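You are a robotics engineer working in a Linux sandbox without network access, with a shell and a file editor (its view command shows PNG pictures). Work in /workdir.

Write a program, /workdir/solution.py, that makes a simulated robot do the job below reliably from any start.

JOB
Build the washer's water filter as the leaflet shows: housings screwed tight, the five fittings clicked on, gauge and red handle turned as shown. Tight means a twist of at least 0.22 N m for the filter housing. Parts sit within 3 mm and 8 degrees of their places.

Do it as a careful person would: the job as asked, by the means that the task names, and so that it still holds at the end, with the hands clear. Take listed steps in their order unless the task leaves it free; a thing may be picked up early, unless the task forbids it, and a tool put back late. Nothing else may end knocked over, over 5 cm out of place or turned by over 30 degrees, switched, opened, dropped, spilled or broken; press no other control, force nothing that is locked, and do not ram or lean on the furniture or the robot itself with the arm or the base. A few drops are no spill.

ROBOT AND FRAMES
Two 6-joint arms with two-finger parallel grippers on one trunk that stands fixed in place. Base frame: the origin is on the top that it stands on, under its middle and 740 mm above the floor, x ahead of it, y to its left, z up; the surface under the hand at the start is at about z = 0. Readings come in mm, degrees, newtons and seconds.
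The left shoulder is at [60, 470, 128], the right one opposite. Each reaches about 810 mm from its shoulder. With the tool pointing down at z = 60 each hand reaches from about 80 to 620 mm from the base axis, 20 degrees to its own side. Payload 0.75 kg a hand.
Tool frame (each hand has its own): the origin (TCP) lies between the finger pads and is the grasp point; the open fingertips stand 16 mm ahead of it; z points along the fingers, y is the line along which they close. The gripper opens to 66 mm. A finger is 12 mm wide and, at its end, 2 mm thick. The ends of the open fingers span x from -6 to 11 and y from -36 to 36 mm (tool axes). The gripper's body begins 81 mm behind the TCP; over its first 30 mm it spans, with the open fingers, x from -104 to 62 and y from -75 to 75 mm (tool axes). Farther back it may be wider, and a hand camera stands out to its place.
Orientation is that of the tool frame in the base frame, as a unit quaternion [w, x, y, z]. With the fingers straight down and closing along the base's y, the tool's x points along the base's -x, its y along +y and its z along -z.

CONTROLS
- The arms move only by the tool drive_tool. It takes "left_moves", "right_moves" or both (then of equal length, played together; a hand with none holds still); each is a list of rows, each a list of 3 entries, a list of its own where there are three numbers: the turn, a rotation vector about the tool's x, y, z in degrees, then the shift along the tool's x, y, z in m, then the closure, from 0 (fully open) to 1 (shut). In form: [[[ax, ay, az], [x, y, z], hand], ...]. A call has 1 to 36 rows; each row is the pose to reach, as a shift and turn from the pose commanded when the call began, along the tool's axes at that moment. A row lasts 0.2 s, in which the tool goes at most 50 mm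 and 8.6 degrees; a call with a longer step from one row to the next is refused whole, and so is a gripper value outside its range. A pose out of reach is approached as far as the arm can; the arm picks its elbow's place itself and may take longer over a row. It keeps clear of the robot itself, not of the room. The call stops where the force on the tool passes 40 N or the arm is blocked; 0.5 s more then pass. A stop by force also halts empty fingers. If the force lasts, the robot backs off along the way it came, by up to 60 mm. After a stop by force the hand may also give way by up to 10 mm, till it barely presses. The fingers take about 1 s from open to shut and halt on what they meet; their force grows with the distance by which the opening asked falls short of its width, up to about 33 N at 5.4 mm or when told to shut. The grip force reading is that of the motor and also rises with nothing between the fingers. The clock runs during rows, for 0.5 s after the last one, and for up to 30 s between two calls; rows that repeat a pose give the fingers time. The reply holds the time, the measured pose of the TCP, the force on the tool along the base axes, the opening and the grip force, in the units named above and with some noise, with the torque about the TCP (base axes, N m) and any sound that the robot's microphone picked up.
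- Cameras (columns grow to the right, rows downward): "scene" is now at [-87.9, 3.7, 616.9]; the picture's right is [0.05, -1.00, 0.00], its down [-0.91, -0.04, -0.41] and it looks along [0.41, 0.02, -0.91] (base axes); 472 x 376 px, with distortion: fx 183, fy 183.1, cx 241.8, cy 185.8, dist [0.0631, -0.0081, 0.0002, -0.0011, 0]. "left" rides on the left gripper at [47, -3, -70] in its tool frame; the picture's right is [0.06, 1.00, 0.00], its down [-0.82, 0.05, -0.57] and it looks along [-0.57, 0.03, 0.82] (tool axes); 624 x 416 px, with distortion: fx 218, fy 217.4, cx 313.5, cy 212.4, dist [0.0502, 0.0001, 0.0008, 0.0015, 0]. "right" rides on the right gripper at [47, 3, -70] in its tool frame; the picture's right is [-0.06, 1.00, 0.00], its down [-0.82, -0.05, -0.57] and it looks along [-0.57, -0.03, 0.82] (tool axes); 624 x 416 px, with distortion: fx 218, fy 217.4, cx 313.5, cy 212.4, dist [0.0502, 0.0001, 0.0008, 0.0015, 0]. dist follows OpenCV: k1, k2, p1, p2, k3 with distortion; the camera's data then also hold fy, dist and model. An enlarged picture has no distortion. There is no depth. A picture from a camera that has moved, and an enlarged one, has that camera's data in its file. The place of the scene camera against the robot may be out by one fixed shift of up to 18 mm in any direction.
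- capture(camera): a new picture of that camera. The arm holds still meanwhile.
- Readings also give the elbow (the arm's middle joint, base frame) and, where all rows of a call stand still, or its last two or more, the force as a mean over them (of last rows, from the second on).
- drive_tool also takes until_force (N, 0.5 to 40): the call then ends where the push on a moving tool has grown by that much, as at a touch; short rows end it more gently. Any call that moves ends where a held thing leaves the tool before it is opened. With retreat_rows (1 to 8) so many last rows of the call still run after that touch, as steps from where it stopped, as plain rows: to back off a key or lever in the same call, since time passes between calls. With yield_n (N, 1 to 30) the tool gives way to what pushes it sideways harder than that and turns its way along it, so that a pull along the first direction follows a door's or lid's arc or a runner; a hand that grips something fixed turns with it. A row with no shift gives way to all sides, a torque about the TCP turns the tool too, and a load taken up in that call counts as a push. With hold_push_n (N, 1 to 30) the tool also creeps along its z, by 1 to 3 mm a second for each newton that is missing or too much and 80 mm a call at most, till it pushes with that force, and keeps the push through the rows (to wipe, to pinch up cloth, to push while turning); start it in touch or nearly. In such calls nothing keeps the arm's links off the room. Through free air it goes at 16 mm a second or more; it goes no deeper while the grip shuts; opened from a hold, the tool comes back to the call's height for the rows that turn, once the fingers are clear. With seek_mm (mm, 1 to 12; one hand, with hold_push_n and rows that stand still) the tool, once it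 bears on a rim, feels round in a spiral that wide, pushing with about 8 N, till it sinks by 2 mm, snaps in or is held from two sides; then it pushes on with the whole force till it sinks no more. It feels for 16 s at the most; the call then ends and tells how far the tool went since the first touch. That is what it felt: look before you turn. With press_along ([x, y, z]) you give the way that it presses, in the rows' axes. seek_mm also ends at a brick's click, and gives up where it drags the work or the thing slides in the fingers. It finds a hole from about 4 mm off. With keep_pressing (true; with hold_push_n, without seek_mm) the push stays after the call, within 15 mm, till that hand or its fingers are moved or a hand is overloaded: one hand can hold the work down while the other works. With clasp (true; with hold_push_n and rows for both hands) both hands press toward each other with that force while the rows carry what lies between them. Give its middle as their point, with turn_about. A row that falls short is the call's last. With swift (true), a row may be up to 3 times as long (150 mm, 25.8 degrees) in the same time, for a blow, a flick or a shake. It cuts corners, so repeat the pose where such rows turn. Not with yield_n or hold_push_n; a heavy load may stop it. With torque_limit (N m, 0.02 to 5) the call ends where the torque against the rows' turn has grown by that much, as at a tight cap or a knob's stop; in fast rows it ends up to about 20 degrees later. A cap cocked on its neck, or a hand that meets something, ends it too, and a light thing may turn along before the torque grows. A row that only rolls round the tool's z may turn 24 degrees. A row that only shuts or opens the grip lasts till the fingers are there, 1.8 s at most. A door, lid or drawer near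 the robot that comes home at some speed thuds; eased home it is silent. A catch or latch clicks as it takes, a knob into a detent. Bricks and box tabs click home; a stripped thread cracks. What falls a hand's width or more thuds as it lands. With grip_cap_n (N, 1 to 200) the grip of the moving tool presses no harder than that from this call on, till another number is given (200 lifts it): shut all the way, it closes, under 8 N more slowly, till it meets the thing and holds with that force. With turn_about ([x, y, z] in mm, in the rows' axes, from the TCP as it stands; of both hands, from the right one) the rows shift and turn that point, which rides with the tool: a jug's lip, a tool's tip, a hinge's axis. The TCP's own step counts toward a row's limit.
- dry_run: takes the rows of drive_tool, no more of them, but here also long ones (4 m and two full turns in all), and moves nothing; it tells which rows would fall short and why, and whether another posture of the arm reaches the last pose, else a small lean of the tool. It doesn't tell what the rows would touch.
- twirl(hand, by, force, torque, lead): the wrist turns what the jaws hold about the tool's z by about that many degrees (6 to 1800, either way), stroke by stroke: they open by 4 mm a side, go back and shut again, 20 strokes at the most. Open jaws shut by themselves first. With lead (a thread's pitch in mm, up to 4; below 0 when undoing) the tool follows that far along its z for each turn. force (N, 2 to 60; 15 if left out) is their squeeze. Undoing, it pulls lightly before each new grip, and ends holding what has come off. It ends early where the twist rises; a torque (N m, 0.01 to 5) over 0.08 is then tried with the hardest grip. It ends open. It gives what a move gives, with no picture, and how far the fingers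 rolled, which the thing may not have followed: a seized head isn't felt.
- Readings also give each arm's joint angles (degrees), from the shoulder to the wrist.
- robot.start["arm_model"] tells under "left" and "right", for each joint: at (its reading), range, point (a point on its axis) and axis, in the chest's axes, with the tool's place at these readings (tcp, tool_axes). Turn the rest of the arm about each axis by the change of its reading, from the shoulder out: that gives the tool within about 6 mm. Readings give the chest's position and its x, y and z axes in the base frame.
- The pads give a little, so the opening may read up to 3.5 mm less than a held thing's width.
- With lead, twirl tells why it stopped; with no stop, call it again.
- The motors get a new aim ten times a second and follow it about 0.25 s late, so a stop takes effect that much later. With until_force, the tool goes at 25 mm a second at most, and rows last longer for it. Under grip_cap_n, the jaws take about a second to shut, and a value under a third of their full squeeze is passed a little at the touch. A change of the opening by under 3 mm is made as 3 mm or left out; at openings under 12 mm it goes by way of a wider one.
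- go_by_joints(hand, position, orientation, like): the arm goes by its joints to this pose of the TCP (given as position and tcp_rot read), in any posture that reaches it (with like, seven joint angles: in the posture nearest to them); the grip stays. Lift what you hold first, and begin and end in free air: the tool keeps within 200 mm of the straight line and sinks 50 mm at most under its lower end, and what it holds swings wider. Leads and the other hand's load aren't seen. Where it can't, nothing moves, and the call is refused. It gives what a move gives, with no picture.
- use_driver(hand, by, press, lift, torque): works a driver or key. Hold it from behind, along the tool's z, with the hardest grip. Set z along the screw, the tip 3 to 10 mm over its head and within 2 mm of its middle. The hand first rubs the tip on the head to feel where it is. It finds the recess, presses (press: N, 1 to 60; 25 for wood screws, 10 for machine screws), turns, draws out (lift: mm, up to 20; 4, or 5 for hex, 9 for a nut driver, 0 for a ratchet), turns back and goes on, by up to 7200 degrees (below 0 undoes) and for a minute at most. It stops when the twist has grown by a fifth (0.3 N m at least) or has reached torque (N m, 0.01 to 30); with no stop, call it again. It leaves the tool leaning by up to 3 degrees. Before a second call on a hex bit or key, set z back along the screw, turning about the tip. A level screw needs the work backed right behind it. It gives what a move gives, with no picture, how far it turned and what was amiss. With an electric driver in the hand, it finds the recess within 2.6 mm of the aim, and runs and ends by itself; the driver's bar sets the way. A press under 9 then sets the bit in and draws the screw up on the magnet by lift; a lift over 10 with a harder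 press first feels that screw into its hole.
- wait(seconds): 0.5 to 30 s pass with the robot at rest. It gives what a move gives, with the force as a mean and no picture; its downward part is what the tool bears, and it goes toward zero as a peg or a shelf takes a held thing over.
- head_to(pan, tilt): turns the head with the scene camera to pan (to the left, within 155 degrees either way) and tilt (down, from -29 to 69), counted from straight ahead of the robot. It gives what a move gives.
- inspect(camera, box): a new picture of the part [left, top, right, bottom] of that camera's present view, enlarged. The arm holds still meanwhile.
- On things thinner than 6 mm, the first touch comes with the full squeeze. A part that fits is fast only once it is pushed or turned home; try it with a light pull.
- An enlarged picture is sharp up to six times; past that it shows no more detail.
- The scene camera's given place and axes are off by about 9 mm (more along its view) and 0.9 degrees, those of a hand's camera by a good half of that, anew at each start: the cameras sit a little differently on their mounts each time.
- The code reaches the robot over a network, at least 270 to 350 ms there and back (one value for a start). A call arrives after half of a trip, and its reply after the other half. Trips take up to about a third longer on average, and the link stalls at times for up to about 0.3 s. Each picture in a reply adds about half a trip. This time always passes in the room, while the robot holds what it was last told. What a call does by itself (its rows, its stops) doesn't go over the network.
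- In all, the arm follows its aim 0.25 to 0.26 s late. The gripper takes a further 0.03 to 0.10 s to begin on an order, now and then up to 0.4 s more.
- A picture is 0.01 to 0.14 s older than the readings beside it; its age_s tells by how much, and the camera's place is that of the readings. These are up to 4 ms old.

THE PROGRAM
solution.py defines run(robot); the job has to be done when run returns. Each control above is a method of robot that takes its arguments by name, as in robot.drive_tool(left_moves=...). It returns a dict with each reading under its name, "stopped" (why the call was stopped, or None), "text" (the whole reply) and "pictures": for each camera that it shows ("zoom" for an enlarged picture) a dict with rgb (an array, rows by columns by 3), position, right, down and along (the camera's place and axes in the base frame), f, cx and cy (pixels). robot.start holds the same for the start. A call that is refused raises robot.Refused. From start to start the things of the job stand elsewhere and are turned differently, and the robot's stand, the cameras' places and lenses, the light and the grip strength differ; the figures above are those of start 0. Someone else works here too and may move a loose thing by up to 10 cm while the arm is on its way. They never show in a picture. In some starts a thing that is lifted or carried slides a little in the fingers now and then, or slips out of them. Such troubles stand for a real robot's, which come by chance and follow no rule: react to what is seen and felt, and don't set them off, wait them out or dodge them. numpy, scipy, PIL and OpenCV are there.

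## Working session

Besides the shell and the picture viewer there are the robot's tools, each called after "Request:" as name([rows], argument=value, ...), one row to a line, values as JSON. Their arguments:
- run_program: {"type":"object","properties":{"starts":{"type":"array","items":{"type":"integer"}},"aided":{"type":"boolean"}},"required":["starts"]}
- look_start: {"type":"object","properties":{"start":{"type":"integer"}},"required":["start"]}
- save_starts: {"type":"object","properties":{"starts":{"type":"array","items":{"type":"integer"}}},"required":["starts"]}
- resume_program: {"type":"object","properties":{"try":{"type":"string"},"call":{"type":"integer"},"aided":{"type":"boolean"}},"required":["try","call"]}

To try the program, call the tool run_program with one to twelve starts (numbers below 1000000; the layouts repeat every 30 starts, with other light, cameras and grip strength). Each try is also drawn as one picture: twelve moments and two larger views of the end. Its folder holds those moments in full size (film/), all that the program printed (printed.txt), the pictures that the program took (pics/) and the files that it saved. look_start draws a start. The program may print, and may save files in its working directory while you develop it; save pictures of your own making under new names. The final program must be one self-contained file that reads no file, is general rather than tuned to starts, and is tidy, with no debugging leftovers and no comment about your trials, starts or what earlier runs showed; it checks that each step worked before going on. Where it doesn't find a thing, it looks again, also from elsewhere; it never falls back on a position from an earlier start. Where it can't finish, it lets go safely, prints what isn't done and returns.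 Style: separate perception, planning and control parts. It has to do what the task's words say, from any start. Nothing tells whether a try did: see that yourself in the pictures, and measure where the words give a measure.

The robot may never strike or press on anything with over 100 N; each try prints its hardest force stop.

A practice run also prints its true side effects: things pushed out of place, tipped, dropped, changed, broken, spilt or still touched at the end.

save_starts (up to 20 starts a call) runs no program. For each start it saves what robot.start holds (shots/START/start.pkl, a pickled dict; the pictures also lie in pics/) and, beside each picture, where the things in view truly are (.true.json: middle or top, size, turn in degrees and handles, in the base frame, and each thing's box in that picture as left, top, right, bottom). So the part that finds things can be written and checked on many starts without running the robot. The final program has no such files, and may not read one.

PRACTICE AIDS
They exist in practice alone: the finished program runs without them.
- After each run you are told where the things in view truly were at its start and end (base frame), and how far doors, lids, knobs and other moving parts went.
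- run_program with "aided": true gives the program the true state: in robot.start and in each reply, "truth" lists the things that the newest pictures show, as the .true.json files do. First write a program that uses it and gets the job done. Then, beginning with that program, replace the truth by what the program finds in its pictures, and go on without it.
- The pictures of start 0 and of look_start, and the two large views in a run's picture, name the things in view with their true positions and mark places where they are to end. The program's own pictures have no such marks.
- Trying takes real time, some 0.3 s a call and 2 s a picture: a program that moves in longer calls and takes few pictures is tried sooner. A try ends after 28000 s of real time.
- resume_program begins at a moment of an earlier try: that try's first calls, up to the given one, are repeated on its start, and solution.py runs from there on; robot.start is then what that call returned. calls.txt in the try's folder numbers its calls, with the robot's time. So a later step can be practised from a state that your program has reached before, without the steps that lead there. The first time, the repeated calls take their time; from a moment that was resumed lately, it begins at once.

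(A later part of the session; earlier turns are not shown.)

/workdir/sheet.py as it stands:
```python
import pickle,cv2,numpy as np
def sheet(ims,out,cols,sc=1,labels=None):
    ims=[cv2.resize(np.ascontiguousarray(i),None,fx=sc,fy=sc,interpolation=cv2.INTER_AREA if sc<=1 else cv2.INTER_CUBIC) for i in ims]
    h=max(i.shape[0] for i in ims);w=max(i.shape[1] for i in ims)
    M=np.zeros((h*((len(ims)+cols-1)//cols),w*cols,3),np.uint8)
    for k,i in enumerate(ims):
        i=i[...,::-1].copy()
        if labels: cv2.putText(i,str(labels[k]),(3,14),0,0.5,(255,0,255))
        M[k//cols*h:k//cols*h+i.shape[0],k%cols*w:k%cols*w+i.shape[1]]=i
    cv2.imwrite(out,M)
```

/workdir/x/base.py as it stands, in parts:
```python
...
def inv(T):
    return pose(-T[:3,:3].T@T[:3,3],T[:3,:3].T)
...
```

View /workdir/v/c.png

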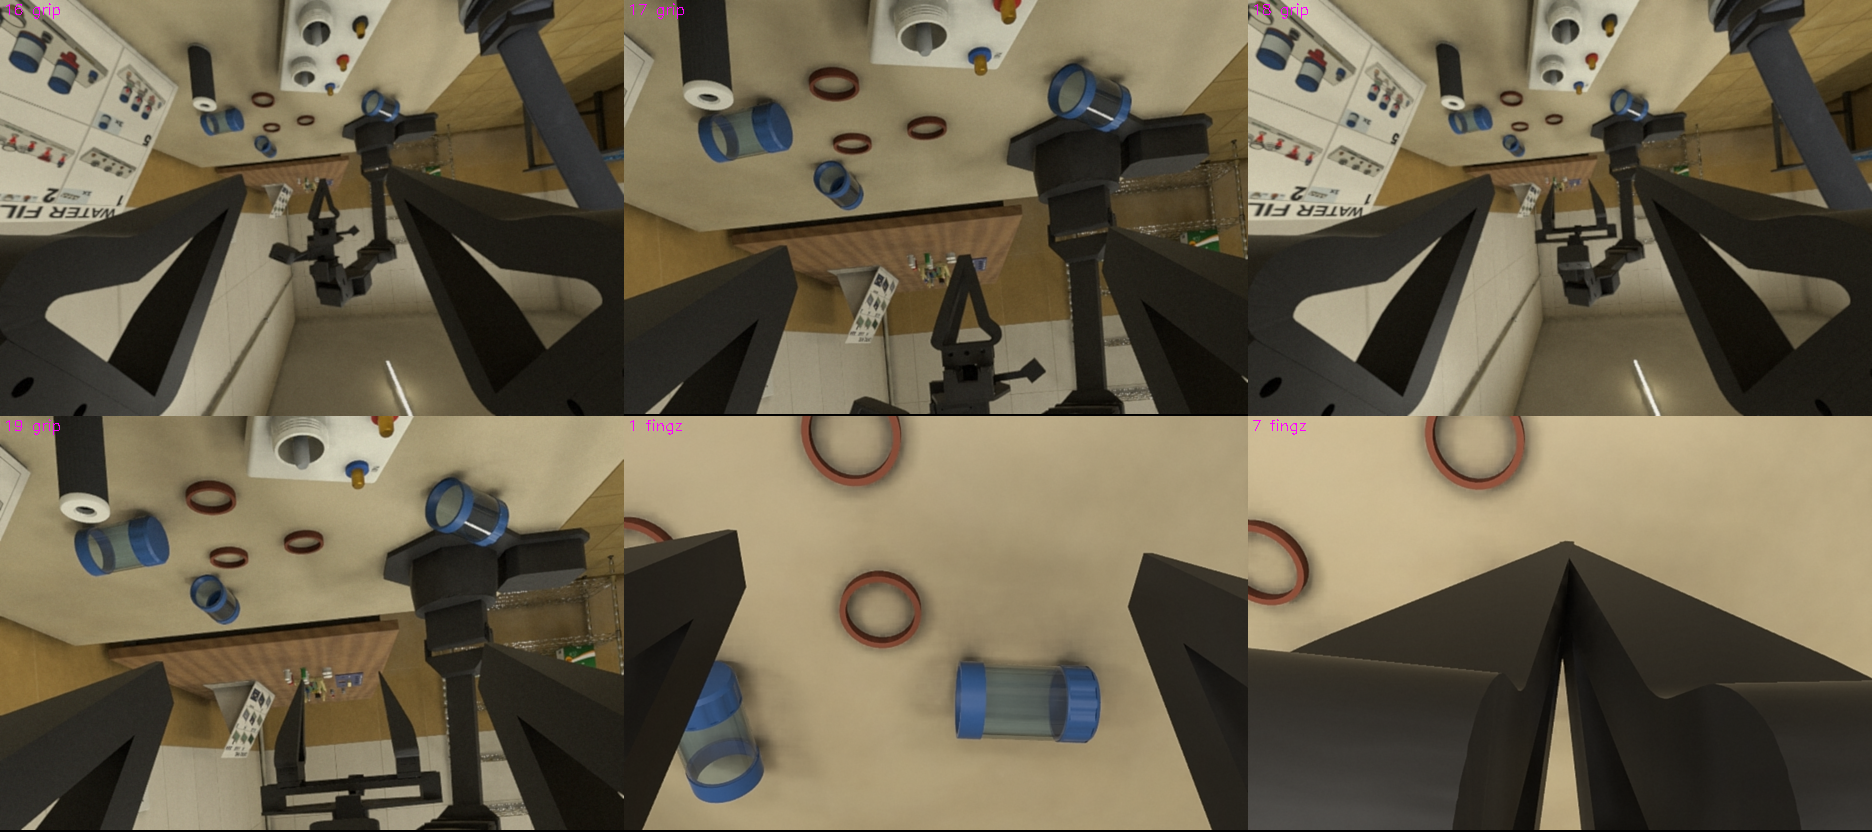

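View /workdir/v/d.png

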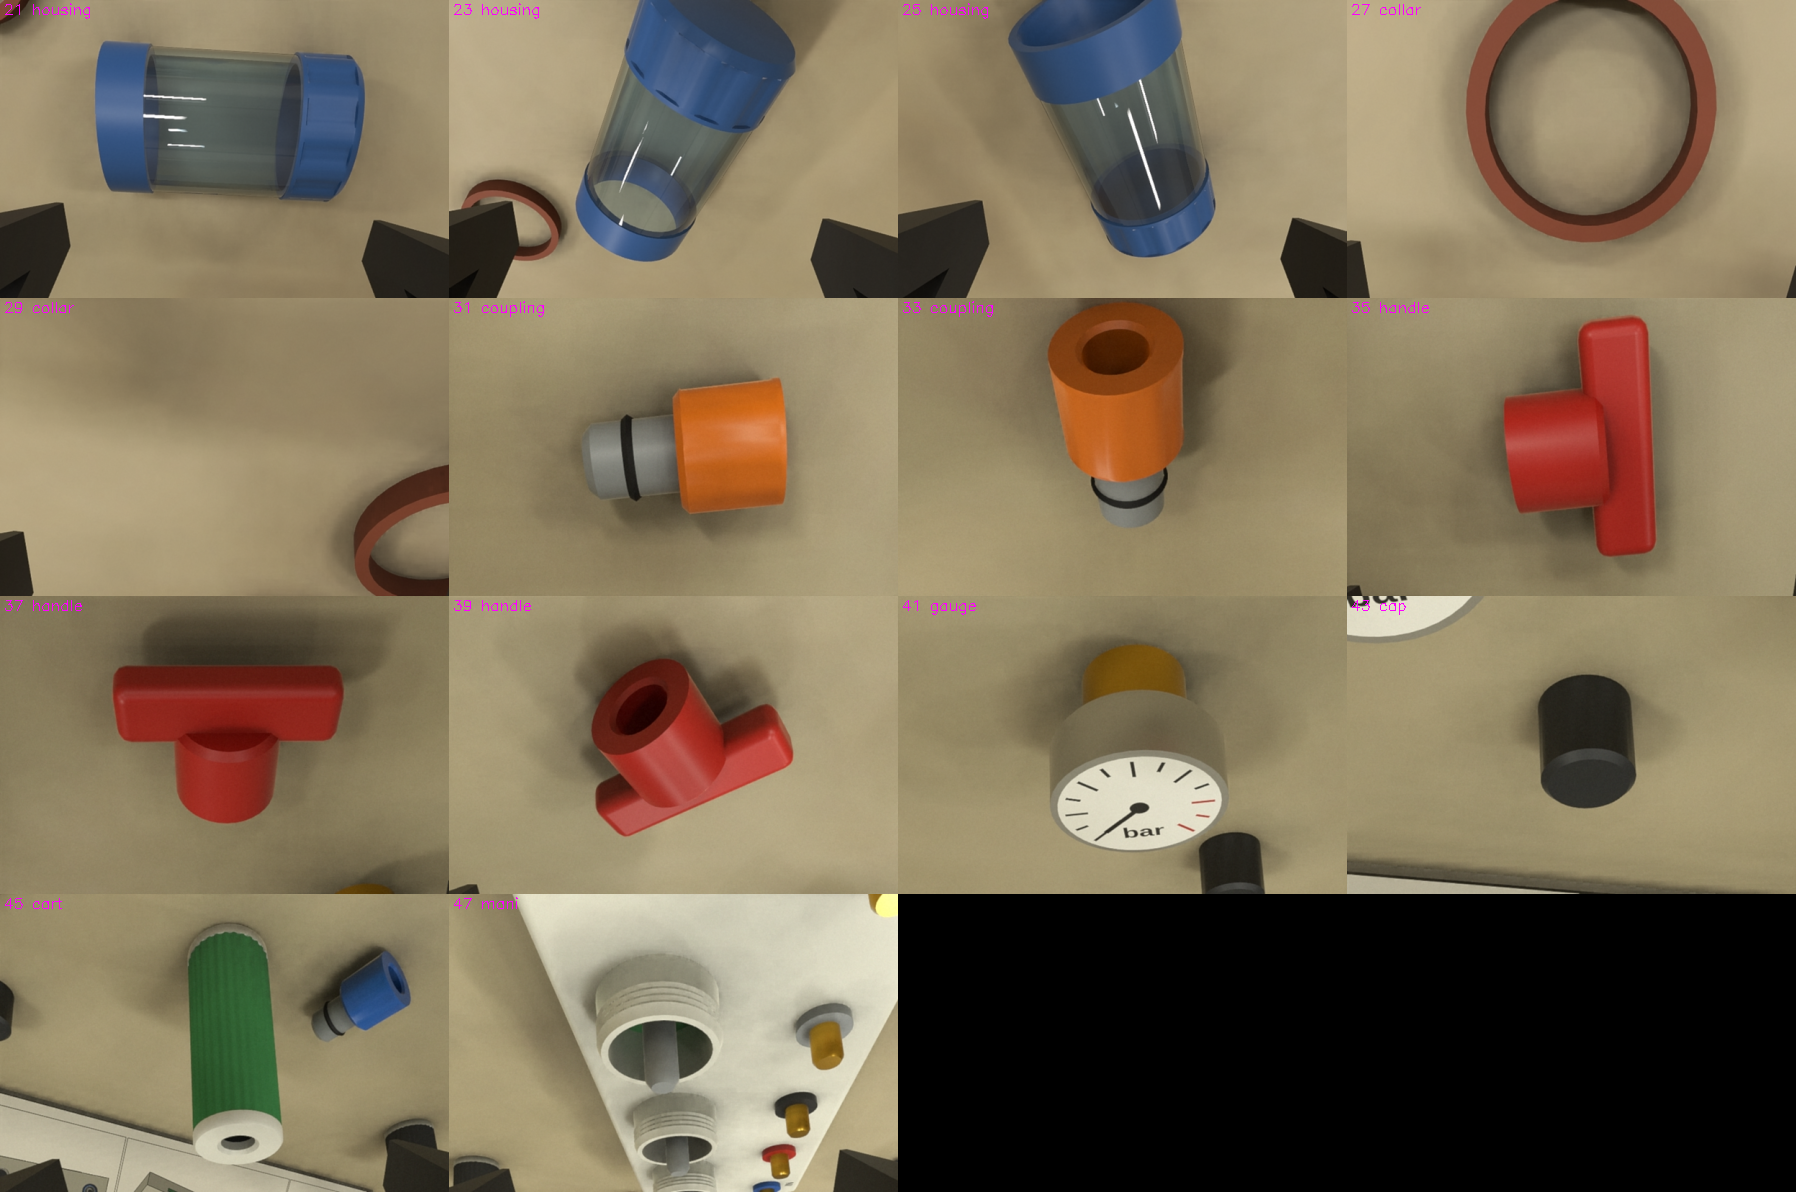

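```bash
mkdir -p /workdir/src; cd /workdir; cat > src/a_geometry.py <<'EOF'
# ======================================================================================
# Geometry (millimetres and degrees throughout; a pose is a 4 x 4 matrix)
# ======================================================================================

UP = np.array([0.0, 0.0, 1.0])
TOOL_DOWN = np.diag([-1.0, 1.0, -1.0])


def unit(v):
    v = np.asarray(v, float)
    return v / np.maximum(np.linalg.norm(v, axis=-1, keepdims=True), 1e-12)


def wrap(angle, period=360.0):
    return (angle + period / 2) % period - period / 2


def rotation(vector):
    return cv2.Rodrigues(np.radians(np.asarray(vector, float)))[0]


def rotation_vector(R):
    return Rotation.from_matrix(R).as_rotvec(degrees=True)


def rot_y(angle):
    c, s = math.cos(math.radians(angle)), math.sin(math.radians(angle))
    return np.array([[c, 0, s], [0, 1, 0], [-s, 0, c]])


def rot_z(angle):
    c, s = math.cos(math.radians(angle)), math.sin(math.radians(angle))
    return np.array([[c, -s, 0], [s, c, 0], [0, 0, 1]])


def pose(position=(0, 0, 0), R=None):
    T = np.eye(4)
    T[:3, 3] = position
    if R is not None:
        T[:3, :3] = R
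    return T


def inverse(T):
    return pose(-T[:3, :3].T @ T[:3, 3], T[:3, :3].T)


def apply(T, points):
    return np.asarray(points, float) @ T[:3, :3].T + T[:3, 3]


def shifted(T, offset):
    return pose(T[:3, 3] + offset, T[:3, :3])


def nudged(T, step):
    """The pose moved by [shift, rotation vector], both along its own axes."""
    return T @ pose(step[:3], rotation(step[3:]))


def difference(T, reference):
    """The step that nudges the reference pose onto T."""
    D = inverse(reference) @ T
    return np.concatenate([D[:3, 3], rotation_vector(D[:3, :3])])


def heading(v):
    return math.degrees(math.atan2(v[1], v[0]))


def angle_between(a, b):
    return math.degrees(math.acos(float(np.clip(np.dot(unit(a), unit(b)), -1, 1))))


def turn_onto(a, b):
    """The shortest rotation that takes direction a onto direction b."""
    return rotation(unit(np.cross(a, b)) * angle_between(a, b))


def tool_axes(yaw, tilt=0.0):
    """Fingers down, the camera looking along yaw; a positive tilt swings the fingertips that way."""
    return rot_z(yaw) @ rot_y(-tilt) @ TOOL_DOWN
EOF
cat > src/b_solids.py <<'EOF'
# ======================================================================================
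# Solids: the pieces from which the models of the parts and of the fingers are made
# ======================================================================================


class Tube:
    """A cylinder along z, hollow if it has a bore. Colours: its side, its ends and its bore."""

    def __init__(self, radius, z0, z1, side, end=None, bore=0.0, inner=None, at=(0.0, 0.0), weight=1.0):
        self.radius, self.bore, self.z0, self.z1, self.weight = radius, bore, z0, z1, weight
        self.at = np.array([at[0], at[1], 0.0])
        self.colours = np.array([side, end or side, inner or side], float)

    def hit(self, eye, rays):
        """Distance along each unit ray to the surface (inf for a miss), and the colour there."""
        o = eye - self.at
        a = np.maximum(rays[:, 0] ** 2 + rays[:, 1] ** 2, 1e-12)
        b = rays[:, 0] * o[0] + rays[:, 1] * o[1]
        c = o[0] ** 2 + o[1] ** 2
        t = np.full((3, len(rays)), np.inf)
        for row, radius, sign in ((0, self.radius, -1), (2, self.bore, 1)):
            if radius:
                root = b * b - a * (c - radius ** 2)
                s = (-b + sign * np.sqrt(np.maximum(root, 0))) / a
                z = o[2] + s * rays[:, 2]
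                t[row] = np.where((root > 0) & (s > 0) & (z >= self.z0) & (z <= self.z1), s, np.inf)
        if not self.z0 <= o[2] <= self.z1:
            s = (np.clip(o[2], self.z0, self.z1) - o[2]) / (rays[:, 2] + 1e-12)
            r2 = a * s * s + 2 * b * s + c
            t[1] = np.where((s > 0) & (r2 <= self.radius ** 2) & (r2 >= self.bore ** 2), s, np.inf)
        return t.min(0), self.colours[t.argmin(0)]

    def outline(self, eye, spacing):
        """Points and tangents on the rims and on the two lines where the side turns away from the eye."""
        points, tangents = [], []
        for radius in filter(None, (self.radius, self.bore)):
            a = np.linspace(0, 2 * np.pi, max(12, round(2 * np.pi * radius / spacing)), endpoint=False)
            for z in (self.z0, self.z1):
                points.append(np.stack([radius * np.cos(a), radius * np.sin(a), 0 * a + z], 1))
                tangents.append(np.stack([-np.sin(a), np.cos(a), 0 * a], 1))
        o = eye - self.at
        spread = math.acos(min(1.0, self.radius / max(math.hypot(o[0], o[1]), 1e-9)))
        z = np.linspace(self.z0, self.z1, max(1, round((self.z1 - self.z0) / spacing)) + 2)[1:-1]
        for a in math.atan2(o[1], o[0]) + np.array([-spread, spread]):
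            r = self.radius + 1e-3
            points.append(np.stack([0 * z + r * math.cos(a), 0 * z + r * math.sin(a), z], 1))
            tangents.append(np.tile(UP, (len(z), 1)))
        return np.concatenate(points) + self.at, np.concatenate(tangents)

    def distance(self, points):
        p = points - self.at
        radial = np.hypot(p[..., 0], p[..., 1]) - self.radius
        axial = np.abs(p[..., 2] - (self.z0 + self.z1) / 2) - (self.z1 - self.z0) / 2
        return np.hypot(np.maximum(radial, 0), np.maximum(axial, 0)) + np.minimum(np.maximum(radial, axial), 0)


class Prism:
    """A convex solid between two outlines that have equally many corners."""

    def __init__(self, first, second, side, end=None, weight=1.0):
        first, second = np.asarray(first, float), np.asarray(second, float)
        self.weight = weight
        self.edges = [(a, b) for ring in (first, second) for a, b in zip(ring, np.roll(ring, 1, 0))]
        self.edges += list(zip(first, second))
        self.planes = np.unique(ConvexHull(np.concatenate([first, second])).equations.round(9), axis=0)
        self.colours = np.where(np.abs(self.planes[:, 2:3]) > 0.9, end or side, side).astype(float)

    def hit(self, eye, rays):
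        rate = rays @ self.planes[:, :3].T
        t = -(self.planes[:, :3] @ eye + self.planes[:, 3]) / np.where(rate == 0, 1e-12, rate)
        entries = np.where(rate < 0, t, -np.inf)
        enter, leave = entries.max(1), np.where(rate >= 0, t, np.inf).min(1)
        return np.where((enter < leave) & (enter > 0), enter, np.inf), self.colours[entries.argmax(1)]

    def outline(self, eye, spacing):
        points, tangents = [], []
        for a, b in self.edges:
            share = np.linspace(0, 1, max(1, round(np.linalg.norm(b - a) / spacing)) + 2)[1:-1]
            points.append(a + share[:, None] * (b - a))
            tangents.append(np.tile(unit(b - a), (len(share), 1)))
        return np.concatenate(points), np.concatenate(tangents)

    def distance(self, points):
        return (points @ self.planes[:, :3].T + self.planes[:, 3]).max(-1)


def box(xs, ys, zs, side=(0, 0, 0), end=None, weight=1.0):
    corners = [(xs[0], ys[0]), (xs[1], ys[0]), (xs[1], ys[1]), (xs[0], ys[1])]
    return Prism(*[[(x, y, z) for x, y in corners] for z in zs], side, end, weight)


def cast(bodies, eye, rays):
    """Distance and colour of the nearest surface along each ray; a body is (solids, pose)."""
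    depth, colour = np.full(len(rays), np.inf), np.tile(np.array(TABLE, float), (len(rays), 1))
    for solids, T in bodies:
        local_eye, local_rays = apply(inverse(T), eye), rays @ T[:3, :3]
        for solid in solids:
            t, c = solid.hit(local_eye, local_rays)
            nearer = t < depth
            depth[nearer], colour[nearer] = t[nearer], c[nearer]
    return depth, colour
EOF
cat > src/d_edges.py <<'EOF'
# ======================================================================================
# Perception: fitting the outline of a model to the edges in a picture
# ======================================================================================

OPPONENT = np.array([[0.33, 0.34, 0.33], [0.9, -0.9, 0.0], [0.45, 0.45, -0.9]], np.float32)


class View:
    """A picture with its lens. Points are given in the camera's frame: right, down, along."""

    def __init__(self, picture):
        self.rgb = np.asarray(picture["rgb"])
        self.height, self.width = self.rgb.shape[:2]
        self.f = np.array([picture["f"], picture.get("fy", picture["f"])], float)
        self.centre = np.array([picture["cx"], picture["cy"]], float) - PIXEL_ORIGIN
        self.dist = np.array(picture.get("dist", np.zeros(5)), float)
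        axes = np.array([picture["right"], picture["down"], picture["along"]]).T
        self.stated = pose(picture["position"], Rotation.from_matrix(axes).as_matrix())
        self.colour = cv2.GaussianBlur(self.rgb.astype(np.float32), (0, 0), 0.7) @ OPPONENT.T

    def project(self, points):
        z = np.maximum(points[..., 2], 1e-3)
        x, y = np.clip(points[..., 0] / z, -2.2, 2.2), np.clip(points[..., 1] / z, -2.2, 2.2)
        k1, k2, p1, p2, _ = self.dist
        r2 = x * x + y * y
        gain = 1 + k1 * r2 + k2 * r2 * r2
        u = x * gain + 2 * p1 * x * y + p2 * (r2 + 2 * x * x)
        v = y * gain + 2 * p2 * x * y + p1 * (r2 + 2 * y * y)
        return np.stack([u, v], -1) * self.f + self.centre

    def rays(self, pixels):
        K = np.array([[self.f[0], 0, self.centre[0]], [0, self.f[1], self.centre[1]], [0, 0, 1]])
        flat = cv2.undistortPoints(np.asarray(pixels, float).reshape(-1, 1, 2), K, self.dist)[:, 0]
        return unit(np.column_stack([flat, np.ones(len(flat))]))

    def inside(self, pixels, margin=0):
        return np.all((pixels >= margin) & (pixels <= np.array([self.width, self.height]) - 1 - margin), -1)

    def sample(self, pixels, image=None):
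        """Interpolated values at a table of pixels (rows x columns x 2)."""
        image = self.colour if image is None else image
        return cv2.remap(image, pixels.astype(np.float32), None, cv2.INTER_LINEAR, borderMode=cv2.BORDER_REPLICATE)


class Outline:
    """The edges of a body that should show in a view, with the step in colour expected across each."""

    def __init__(self, view, solids, T, others=(), density=3.0):
        eye = inverse(T)[:3, 3]
        spacing = max(0.6, density * np.linalg.norm(eye) / view.f[0])
        pieces = [solid.outline(eye, spacing / solid.weight) for solid in solids if solid.weight]
        points, tangents = (np.concatenate(column) for column in zip(*pieces))
        seen = apply(T, points)
        keep = (seen[:, 2] > 15) & view.inside(view.project(seen), 3)
        points, tangents, seen = points[keep], tangents[keep] @ T[:3, :3].T, seen[keep]
        rays, across = unit(seen), unit(np.cross(seen, tangents)) * (1.1 / view.f[0])
        fan = np.concatenate([rays, unit(rays + across), unit(rays - across)])
        depth, colour = cast([(solids, T)], np.zeros(3), fan)
        other_depth, other_colour = cast(others, np.zeros(3), fan)
        colour = np.where((other_depth < depth)[:, None], other_colour, colour).reshape(3, -1, 3)
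        reach = np.linalg.norm(seen, axis=1)
        step = (colour[1] - colour[2]) @ OPPONENT.T
        keep = (depth[:len(seen)] > reach - 0.4) & (other_depth.reshape(3, -1).min(0) > reach - 1.0)
        keep &= np.linalg.norm(step, axis=1) > 22
        pixels = view.project(seen)
        along = unit(view.project(seen + 0.05 * tangents) - pixels)
        normals = np.stack([-along[:, 1], along[:, 0]], 1)
        normals *= np.sign(np.sum(normals * (view.project(rays + across) - pixels), 1))[:, None]
        self.view, self.kept = view, keep
        self.points, self.pixels, self.normals, self.step = points[keep], pixels[keep], normals[keep], step[keep]

    def __len__(self):
        return len(self.points)

    def likeness(self, change):
        """How much measured changes of colour (edges x places x 3) resemble the expected steps, 0 to 1."""
        size = np.linalg.norm(self.step, axis=1)[:, None]
        along = np.einsum("ijk,ik->ij", change, self.step) / size
        cosine = along / (np.linalg.norm(change, axis=2) + 2.0)
        return np.clip(along / (0.3 * size), 0, 1) * np.clip((cosine - 0.45) / 0.35, 0, 1), along

    def search(self, reach):
        """Each edge's offset along its normal within reach pixels, and how well it matches."""
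        stride = 0.5 if reach < 8 else 1.0
        offsets = np.arange(-reach - 2, reach + 2.01, stride)
        places = self.pixels[:, None] + offsets[None, :, None] * self.normals[:, None]
        profile = self.view.sample(places)
        gap = round(1 / stride)
        likeness, along = self.likeness(profile[:, 2 * gap:] - profile[:, :-2 * gap])
        offsets, rows = offsets[gap + 1:-gap - 1], np.arange(len(self))
        before, here, after = along[:, :-2], along[:, 1:-1], along[:, 2:]
        likeness = likeness[:, 1:-1] * (here >= before) * (here > after)
        strength = np.sqrt(np.clip(here / np.linalg.norm(self.step, axis=1)[:, None], 0, 1))
        best = np.argmax(likeness * strength / (1 + (offsets / reach) ** 2), 1)
        a, b, c = before[rows, best], here[rows, best], after[rows, best]
        fraction = np.clip(0.5 * (a - c) / np.minimum(a - 2 * b + c, -1e-6), -0.5, 0.5)
        return offsets[best] + stride * fraction, likeness[rows, best]

    def best_shift(self, reach):
        """The shift of the whole outline, within reach pixels, that matches best, and its score."""
        stride = max(1.5, reach / 16)
        smooth = cv2.GaussianBlur(self.view.colour, (0, 0), 0.4 * stride)
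        line = np.arange(-round(reach / stride), round(reach / stride) + 1) * stride
        shifts = np.stack(np.meshgrid(line, line), -1).reshape(-1, 2)
        places = self.pixels[:, None] + shifts[None]
        gap = stride * self.normals[:, None]
        change = self.view.sample(places + gap, smooth) - self.view.sample(places - gap, smooth)
        score = self.likeness(change)[0].mean(0) * (1 - 0.15 * np.sum(shifts ** 2, 1) / reach ** 2)
        return shifts[score.argmax()], score.max()

    def jacobian(self, T):
        """Pixels along each normal for each unit of a nudge of the body."""
        moved = [self.view.project(apply(nudged(T, 0.01 * e), self.points)) for e in np.eye(6)]
        return np.einsum("kij,ij->ik", np.array(moved) - self.pixels, self.normals) / 0.01


@dataclass
class Fit:
    """A body's pose in the camera's frame, the share and number of its edges found, and the pose's weight."""
    pose: np.ndarray
    score: float = 0.0
    edges: int = 0
    information: np.ndarray = None


def fit_body(view, solids, guess, prior, others=(), reach=6.0):
    """Pull the body's outline onto the picture's edges; prior is the guess's covariance, along its own axes."""
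    T, firmness = guess, np.linalg.inv(prior)
    if reach > 8:
        outline = Outline(view, solids, T, others, density=5.0)
        if len(outline) < 8:
            return Fit(T)
        J = outline.jacobian(T)
        shift = outline.normals @ outline.best_shift(reach)[0]
        T = nudged(T, np.linalg.solve(J.T @ J / len(J) + firmness, J.T @ shift / len(J)))
    fit = Fit(T)
    first = float(np.clip(reach / 3, min(reach, 6), 14))
    for span in (first, (first + 2) / 2, 3.0, 2.0):
        outline = Outline(view, solids, T, others)
        if len(outline) < 8:
            return Fit(T)
        offset, likeness = outline.search(span)
        J, step = outline.jacobian(T), np.zeros(6)
        noise = (0.25 * span) ** 2 * max(1.0, len(J) / 40)
        for scale in span * np.array([1.0, 0.7, 0.5, 0.35, 0.3]):
            weight = likeness / (1 + ((offset - J @ step) / scale) ** 2) ** 2
            information = J.T @ (J * weight[:, None]) / noise
            pull = J.T @ (weight * offset) / noise - firmness @ difference(T, guess)
            step = np.linalg.solve(information + firmness, pull)
        T = nudged(T, step)
        found = likeness * (np.abs(offset - J @ step) < 1.2)
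        fit = Fit(T, float(found.mean()), int(found.sum()), information)
    return fit


def spread(shift, turn):
    """A covariance from standard deviations: a number or three for the shift, and the same for the turn."""
    return np.diag(np.concatenate([np.ones(3) * shift, np.ones(3) * turn]) ** 2)


def carried(covariance, T):
    """The covariance of a frame's pose, as that of a body which stands at T in that frame."""
    R, p = T[:3, :3], T[:3, 3]
    A = np.zeros((6, 6))
    A[:3, :3] = A[3:, 3:] = R.T
    A[:3, 3:] = R.T @ np.cross(p, np.eye(3)) * (np.pi / 180)
    return A @ covariance @ A.T
EOF
cat > dev.py <<'EOF'
import math, pickle, glob, json, time, sys
from dataclasses import dataclass, field
import numpy as np, cv2
from scipy.spatial import ConvexHull
from scipy.spatial.transform import Rotation
from scipy.optimize import least_squares
from sheet import sheet
np.set_printoptions(suppress=True,precision=2,linewidth=200)
PIXEL_ORIGIN=0.5
TABLE=(160,148,112)
for f in sorted(glob.glob('/workdir/src/[a-y]_*.py')): exec(compile(open(f).read(),f,'exec'))
def draw(view,solids,T,others=(),im=None,sc=1,col=None):
    im=cv2.resize(view.rgb,None,fx=sc,fy=sc,interpolation=cv2.INTER_CUBIC) if im is None else im
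    o=Outline(view,solids,T,others)
    if len(o):
        off,l=o.search(2.0)
        for p,a,b in zip(o.pixels,off,l):
            cv2.circle(im,tuple(int(v) for v in np.round((p+0.5)*sc-0.5)),0 if sc<2 else 1,col or ((0,255,0) if b>0.5 and abs(a)<1.2 else (255,0,255)),-1)
    return im
def tread(r,h):
    q=r[h+'_tcp_rot'];return pose(r[h+'_position'],Rotation.from_quat([q[1],q[2],q[3],q[0]]).as_matrix())
EOF
python3 - <<'EOF'
exec(open('dev.py').read())
d=pickle.load(open('runs/007_start0/data.pkl','rb'))
# pixel-origin convention: compare zoom with wide
for i in (0,20,30,34):
    w,z=d['pics'][i],d['pics'][i+1]
    print({k:z[k] for k in('f','cx','cy')},z['rgb'].shape)
    for PO in (0,0.5):
        PIXEL_ORIGIN=PO
        W,Z=View(w),View(z)
        px=np.stack(np.meshgrid(np.arange(Z.width),np.arange(Z.height)),-1).reshape(-1,2)
        m=W.project(Z.rays(px)).reshape(Z.height,Z.width,2)
        a=W.sample(m)[...,0];b=cv2.GaussianBlur(Z.colour[...,0],(0,0),2.5)
        _,A=cv2.findTransformECC(np.ascontiguousarray(a),b,np.eye(2,3,dtype=np.float32),cv2.MOTION_AFFINE)
        c=np.array([312,208,1]);print(PO,(A@c-c[:2])/(z['f']/218),np.round(np.diag(A),4))
d=pickle.load(open('runs/007_start0/data.pkl','rb'))
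for i in (0,2,4,6,8,14):
    p=d['pics'][i];print(p['state'][p['cam']+'_width'],(inverse(tread(p['state'],p['cam']))@View(p).stated)[:3].round(4).tolist())
EOF
```

```text
{'f': 543.1, 'cx': 309.0, 'cy': 253.2} (414, 624, 3)
0 [0.22 0.2 ] [1. 1.]
0.5 [-0.06 -0.09] [1. 1.]
{'f': 575.4, 'cx': 296.0, 'cy': 428.8} (414, 624, 3)
0 [ 0.19 -0.  ] [1. 1.]
0.5 [-0.1 -0.3] [1. 1.]
{'f': 913.8, 'cx': 312.9, 'cy': 618.1} (414, 624, 3)
0 [0.13 0.52] [0.99 0.99]
0.5 [-0.22  0.15] [0.99 0.99]
{'f': 913.3, 'cx': 315.4, 'cy': 560.7} (414, 624, 3)
0 [ 0.22 -0.21] [1. 1.]
0.5 [-0.15 -0.6 ] [1. 1.]
66.0 [[0.0592, -0.8185, -0.5714, 47.4977], [0.9982, 0.0464, 0.0369, -3.5209], [-0.0037, -0.5726, 0.8198, -69.5432]]
46.0 [[0.0595, -0.818, -0.5722, 47.2784], [0.9982, 0.0488, 0.0341, -3.4807], [0.0, -0.5732, 0.8194, -69.5671]]
26.0 [[0.0598, -0.8181, -0.5719, 47.2784], [0.9982, 0.0491, 0.0342, -3.5807], [0.0001, -0.573, 0.8196, -69.5677]]
0.0 [[0.0597, -0.8182, -0.5719, 47.277], [0.9982, 0.049, 0.0341, -3.5813], [0.0001, -0.5729, 0.8196, -69.4677]]
66.0 [[-0.0594, -0.8186, -0.5713, 46.9564], [0.9982, -0.0502, -0.0318, 2.982], [-0.0026, -0.5722, 0.8201, -70.5611]]
0.0 [[-0.0611, -0.8181, -0.5718, 46.75], [0.9981, -0.0513, -0.0331, 3.075], [-0.0023, -0.5727, 0.8198, -70.5638]]
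```

```bash
cd /workdir; cat > fitfinger.py <<'EOF'
exec(open('dev.py').read())
d=pickle.load(open('runs/007_start0/data.pkl','rb'))
DARK=(38,35,28)
names='x0 x1 th xb0 xb1 yi yo w0'.split()
def fingers(P,w):
    x0,x1,th,xb0,xb1,yi,yo,w0=P;w=w+w0;out=[]
    for s in (1,-1):
        a=[(x0,s*w/2,16),(x1,s*w/2,16),(x1,s*(w/2+th),16),(x0,s*(w/2+th),16)]
        b=[(xb0,s*(w/2+yi),-24),(xb1,s*(w/2+yi),-24),(xb1,s*(w/2+yo),-24),(xb0,s*(w/2+yo),-24)]
        out.append(Prism(a,b,DARK))
    return out
pics=[p for p in d['pics'][:16] if p['tag']=='fingz' and p['state'][p['cam']+'_width']>10]
M={p['cam']:inverse(View(p).stated)@tread(p['state'],p['cam']) for p in pics}
P=np.array([-6,6,2,-14,20,2,12,0.])
ims=[]
for p in pics[::3]:
    v=View(p);S=fingers(P,p['state'][p['cam']+'_width'])
    f=fit_body(v,S,M[p['cam']],spread(5,0.5),reach=60);print(f.score,difference(f.pose,M[p['cam']]))
    ims.append(draw(v,S,f.pose,sc=1));ims.append(draw(v,S,M[p['cam']],sc=1))
sheet(ims,'v/e.png',2,1)
EOF
python3 fitfinger.py
```

```text
0.22171485765720497 [ 5.15  2.93  5.67 -0.47  0.45 -0.09]
0.3758699267237408 [0.65 0.92 1.74 0.85 1.08 0.2 ]
```

View /workdir/v/e.png

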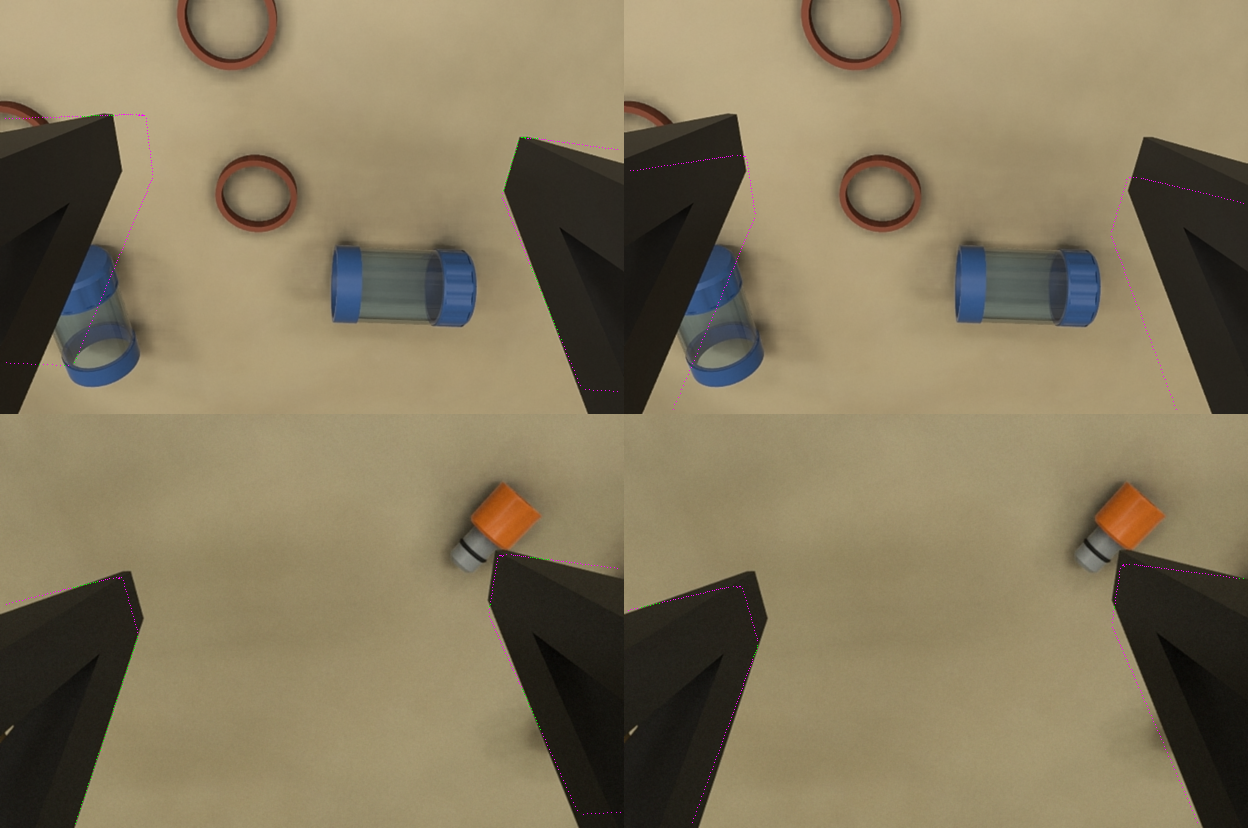

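```bash
cd /workdir; cat > ba.py <<'EOF'
exec(open('/workdir/dev.py').read())
def raw(solids,eye,spacing): return np.concatenate([s.outline(eye,spacing/s.weight)[0] for s in solids if s.weight])
def adjust(build,P,sig,obs,poses,priors,spans=(4,3,2,2),verbose=True):
    """obs: (view, posekey, arg, others); priors: key -> (T0, cov)"""
    P=np.array(P,float);P0=P.copy();keys=list(poses);n=len(P)
    for span in spans:
        N=n+6*len(keys);H=np.zeros((N,N));g=np.zeros(N);res=[]
        for view,key,arg,others in obs:
            T=poses[key];S=build(P,arg);o=Outline(view,S,T,others)
            if len(o)<10: continue
            sp=span*(1 if view.f[0]<300 else 2)
            off,l=o.search(sp);eye=inverse(T)[:3,3];spacing=max(0.6,3*np.linalg.norm(eye)/view.f[0])
            A=raw(S,eye,spacing)
            from scipy.spatial import cKDTree
            idx=cKDTree(A).query(o.points)[1]
            J=np.zeros((len(o),N))
            for i in range(n):
                for e in (1e-4,-1e-4):
                    Q=P.copy();Q[i]+=e;B=raw(build(Q,arg),eye,spacing)
                    if len(B)==len(A):
                        J[:,i]=np.sum((view.project(apply(T,B[idx]))-view.project(apply(T,A[idx])))*o.normals,1)/e;break
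            k=n+6*keys.index(key);J[:,k:k+6]=o.jacobian(T)
            w=l/(1+(off/(0.4*sp))**2)**2/(0.5**2)/max(1,len(o)/60)
            H+=J.T@(J*w[:,None]);g+=J.T@(w*off);res.append(np.mean(l*(abs(off)<1)))
        H[:n,:n]+=np.diag(1/np.array(sig,float)**2);g[:n]-=(P-P0)/np.array(sig,float)**2
        for i,key in enumerate(keys):
            k=n+6*i;F=np.linalg.inv(priors[key][1]);H[k:k+6,k:k+6]+=F;g[k:k+6]-=F@difference(poses[key],priors[key][0])
        s=np.linalg.solve(H,g);P+=s[:n]
        for i,key in enumerate(keys): poses[key]=nudged(poses[key],s[n+6*i:n+6*i+6])
    if verbose: print('score',np.mean(res).round(2),np.min(res).round(2))
    return P,np.sqrt(np.diag(np.linalg.inv(H))[:n])
EOF
cat > fitfinger.py <<'EOF'
exec(open('ba.py').read())
d=pickle.load(open('runs/007_start0/data.pkl','rb'))
DARK=(38,35,28)
names='x0 x1 th xb0 xb1 yi yo w0'.split()
def fingers(P,w):
    x0,x1,th,xb0,xb1,yi,yo,w0=P;w=w+w0;out=[]
    for s in (1,-1):
        a=[(x0,s*w/2,16),(x1,s*w/2,16),(x1,s*(w/2+th),16),(x0,s*(w/2+th),16)]
        b=[(xb0,s*(w/2+yi),-24),(xb1,s*(w/2+yi),-24),(xb1,s*(w/2+yo),-24),(xb0,s*(w/2+yo),-24)]
        out.append(Prism(a,b,DARK))
    return out
pics=[p for p in d['pics'][:16] if p['tag']=='fingz' and p['state'][p['cam']+'_width']>10]
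M={p['cam']:inverse(View(p).stated)@tread(p['state'],p['cam']) for p in pics}
P=np.array([-6,6,2,-12,18,2,12,0.])
poses={'left':nudged(M['left'],[6,0,5,0,0,0]),'right':nudged(M['right'],[1,1,3,0,0,0])}
obs=[(View(p),p['cam'],p['state'][p['cam']+'_width'],()) for p in pics]
P,s=adjust(fingers,P,[1,1,1,5,5,.3,5,1],obs,poses,{k:(M[k],spread(5,0.3)) for k in M},spans=(14,12,10,8,6,4,3,2,1,1,1))
print(dict(zip(names,P.round(2).tolist())),s)
for k in M: print(k,difference(poses[k],M[k]))
sheet([draw(v,fingers(P,w),poses[k]) for v,k,w,_ in obs],'v/e.png',3,0.8)
EOF
python3 fitfinger.py
```

```text
score 0.86 0.72
{'x0': -4.61, 'x1': 5.45, 'th': 1.6, 'xb0': -18.59, 'xb1': 13.41, 'yi': 3.83, 'yo': 19.34, 'w0': -0.02} [0.68 0.68 0.12 0.72 0.7  0.08 0.31 0.06]
left [ 8.63  0.17 -1.5   0.23 -0.06 -0.02]
right [ 1.02  0.72  4.95 -0.62  0.19 -0.31]
```

View /workdir/v/e.png

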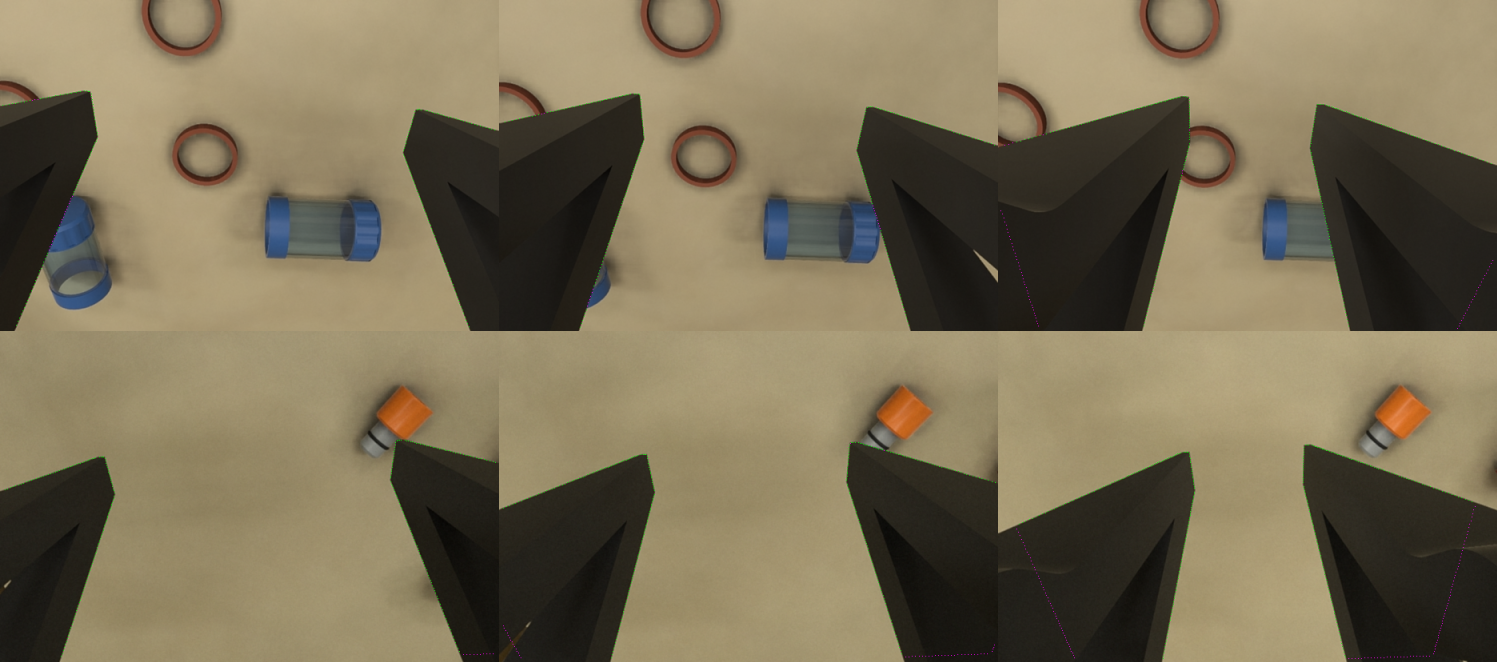

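```bash
cd /workdir; cat > src/c_models.py <<'EOF'
DARK=(38,35,28)
def finger_solids(opening):
    solids = []
    for side in (1, -1):
        ends = []
        for (x0, x1), (inner, outer), z in (((-4.6, 5.45), (0.0, 1.6), 16.0), ((-28.4, 19.0), (6.5, 31.8), -52.0)):
            y0, y1 = side * (opening / 2 + inner), side * (opening / 2 + outer)
            ends.append([(x0, y0, z), (x1, y0, z), (x1, y1, z), (x0, y1, z)])
        solids.append(Prism(*ends, DARK))
    return solids
EOF
cat > fitmani.py <<'EOF'
exec(open('ba.py').read())
# mounts over all saved starts
D=[]
for s in range(20):
    st=pickle.load(open(f'shots/{s}/start.pkl','rb'))
    for h in('left','right'):
        v=View(st['pictures'][h]);M=inverse(v.stated)@tread(st,h)
        f=max((fit_body(v,finger_solids(66),nudged(M,[0,0,z,0,0,0]),spread(6,0.4),reach=30) for z in(-6,0,6)),key=lambda f:f.score)
        D.append(np.r_[difference(f.pose,M),f.score])
D=np.array(D);print(D.mean(0),D.std(0),D[:,6].min(),D[:2])
WHITE=(190,190,170);BRASS=(150,105,25);GREY=(115,115,105)
DISC=[(45,85,140),(170,35,30),(38,38,34),(125,125,118),(205,100,40)]
FLOOR=[(95,85,40),(30,30,27),(28,55,28)]
names='top cx cy ro ri cz pr px1 px2 py dr dh br bz hx hy'.split()
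def mani(P,_=None):
    top,cx,cy,ro,ri,cz,pr,px1,px2,py,dr,dh,br,bz,hx,hy=P
    S=[box((-hx,hx),(-hy,hy),(0,top),(120,115,95),WHITE,weight=0.3)]
    for k in range(3):
        at=((k-1)*cx,cy)
        S+=[Tube(ro,top,cz,(160,158,135),WHITE,ri,(75,72,58),at),Tube(ri,top,top+1,FLOOR[k],at=at,weight=0),Tube(pr,top,68,(95,95,85),(125,125,118),at=at,weight=0)]
    for k,x in enumerate((-px2,-px1,0,px1,px2)):
        S+=[Tube(dr,top,top+dh,tuple(0.7*c for c in DISC[k]),DISC[k],at=(x,py)),Tube(br,top+dh,bz,(125,85,20),BRASS,at=(x,py))]
    return S
P=np.array([34,88,26,22.5,19.3,58,6.5,69,138,-38,11.5,3,5.3,53,164,63.])
if __name__=='__main__':
    d=pickle.load(open('runs/006_start0/data.pkl','rb'))
    W=pose([209,7,0],rot_z(-107))
    ims=[];out=[]
    for i,p in enumerate(d['pics']):
        if p['tag']!='cal' and i!=1: continue
        v=View(p);G=inverse(v.stated)@W
        oth=[]
        if p['cam']!='scene':
            M=inverse(v.stated)@tread(p['state'],p['cam']);oth=[(finger_solids(66),nudged(M,D[0 if p['cam']=='left' else 1,:6]))]
        t=time.time();f=fit_body(v,mani(P),G,carried(spread(12,3),G),oth,reach=36)
        print(i,round(f.score,2),end='; ')
        out.append((v,i,f,oth))
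        if len(ims)<6: ims.append(draw(v,mani(P),f.pose,oth))
    print(time.time()-t)
    sheet(ims,'v/e.png',3,1)
EOF
python3 fitmani.py
```

```text
[ 2.77 -0.36 -0.13  0.02  0.01  0.05  0.78] [4.56 3.44 5.13 0.29 0.29 0.26 0.16] 0.44630019198821524 [[ 8.97  0.45 -1.74  0.07  0.09 -0.05  0.86]
 [ 0.74  0.71  4.79 -0.49  0.16 -0.09  0.68]]
1 0.5; 2 0.45; 3 0.61; 4 0.44; 5 0.47; 7 0.57; 8 0.47; 9 0.59; 10 0.52; 12 0.53; 13 0.63; 14 0.59; 15 0.34; 17 0.58; 18 0.57; 19 0.62; 20 0.63; 22 0.52; 23 0.57; 24 0.5; 25 0.57; 27 0.59; 28 0.51; 29 0.45; 30 0.64; 31 0.49; 32 0.53; 34 0.52; 35 0.52; 36 0.55; 37 0.65; 39 0.52; 40 0.52; 41 0.55; 42 0.56; 44 0.61; 45 0.46; 46 0.61; 47 0.52; 49 0.55; 50 0.51; 51 0.59; 52 0.52; 54 0.59; 55 0.52; 0.06043505668640137
```

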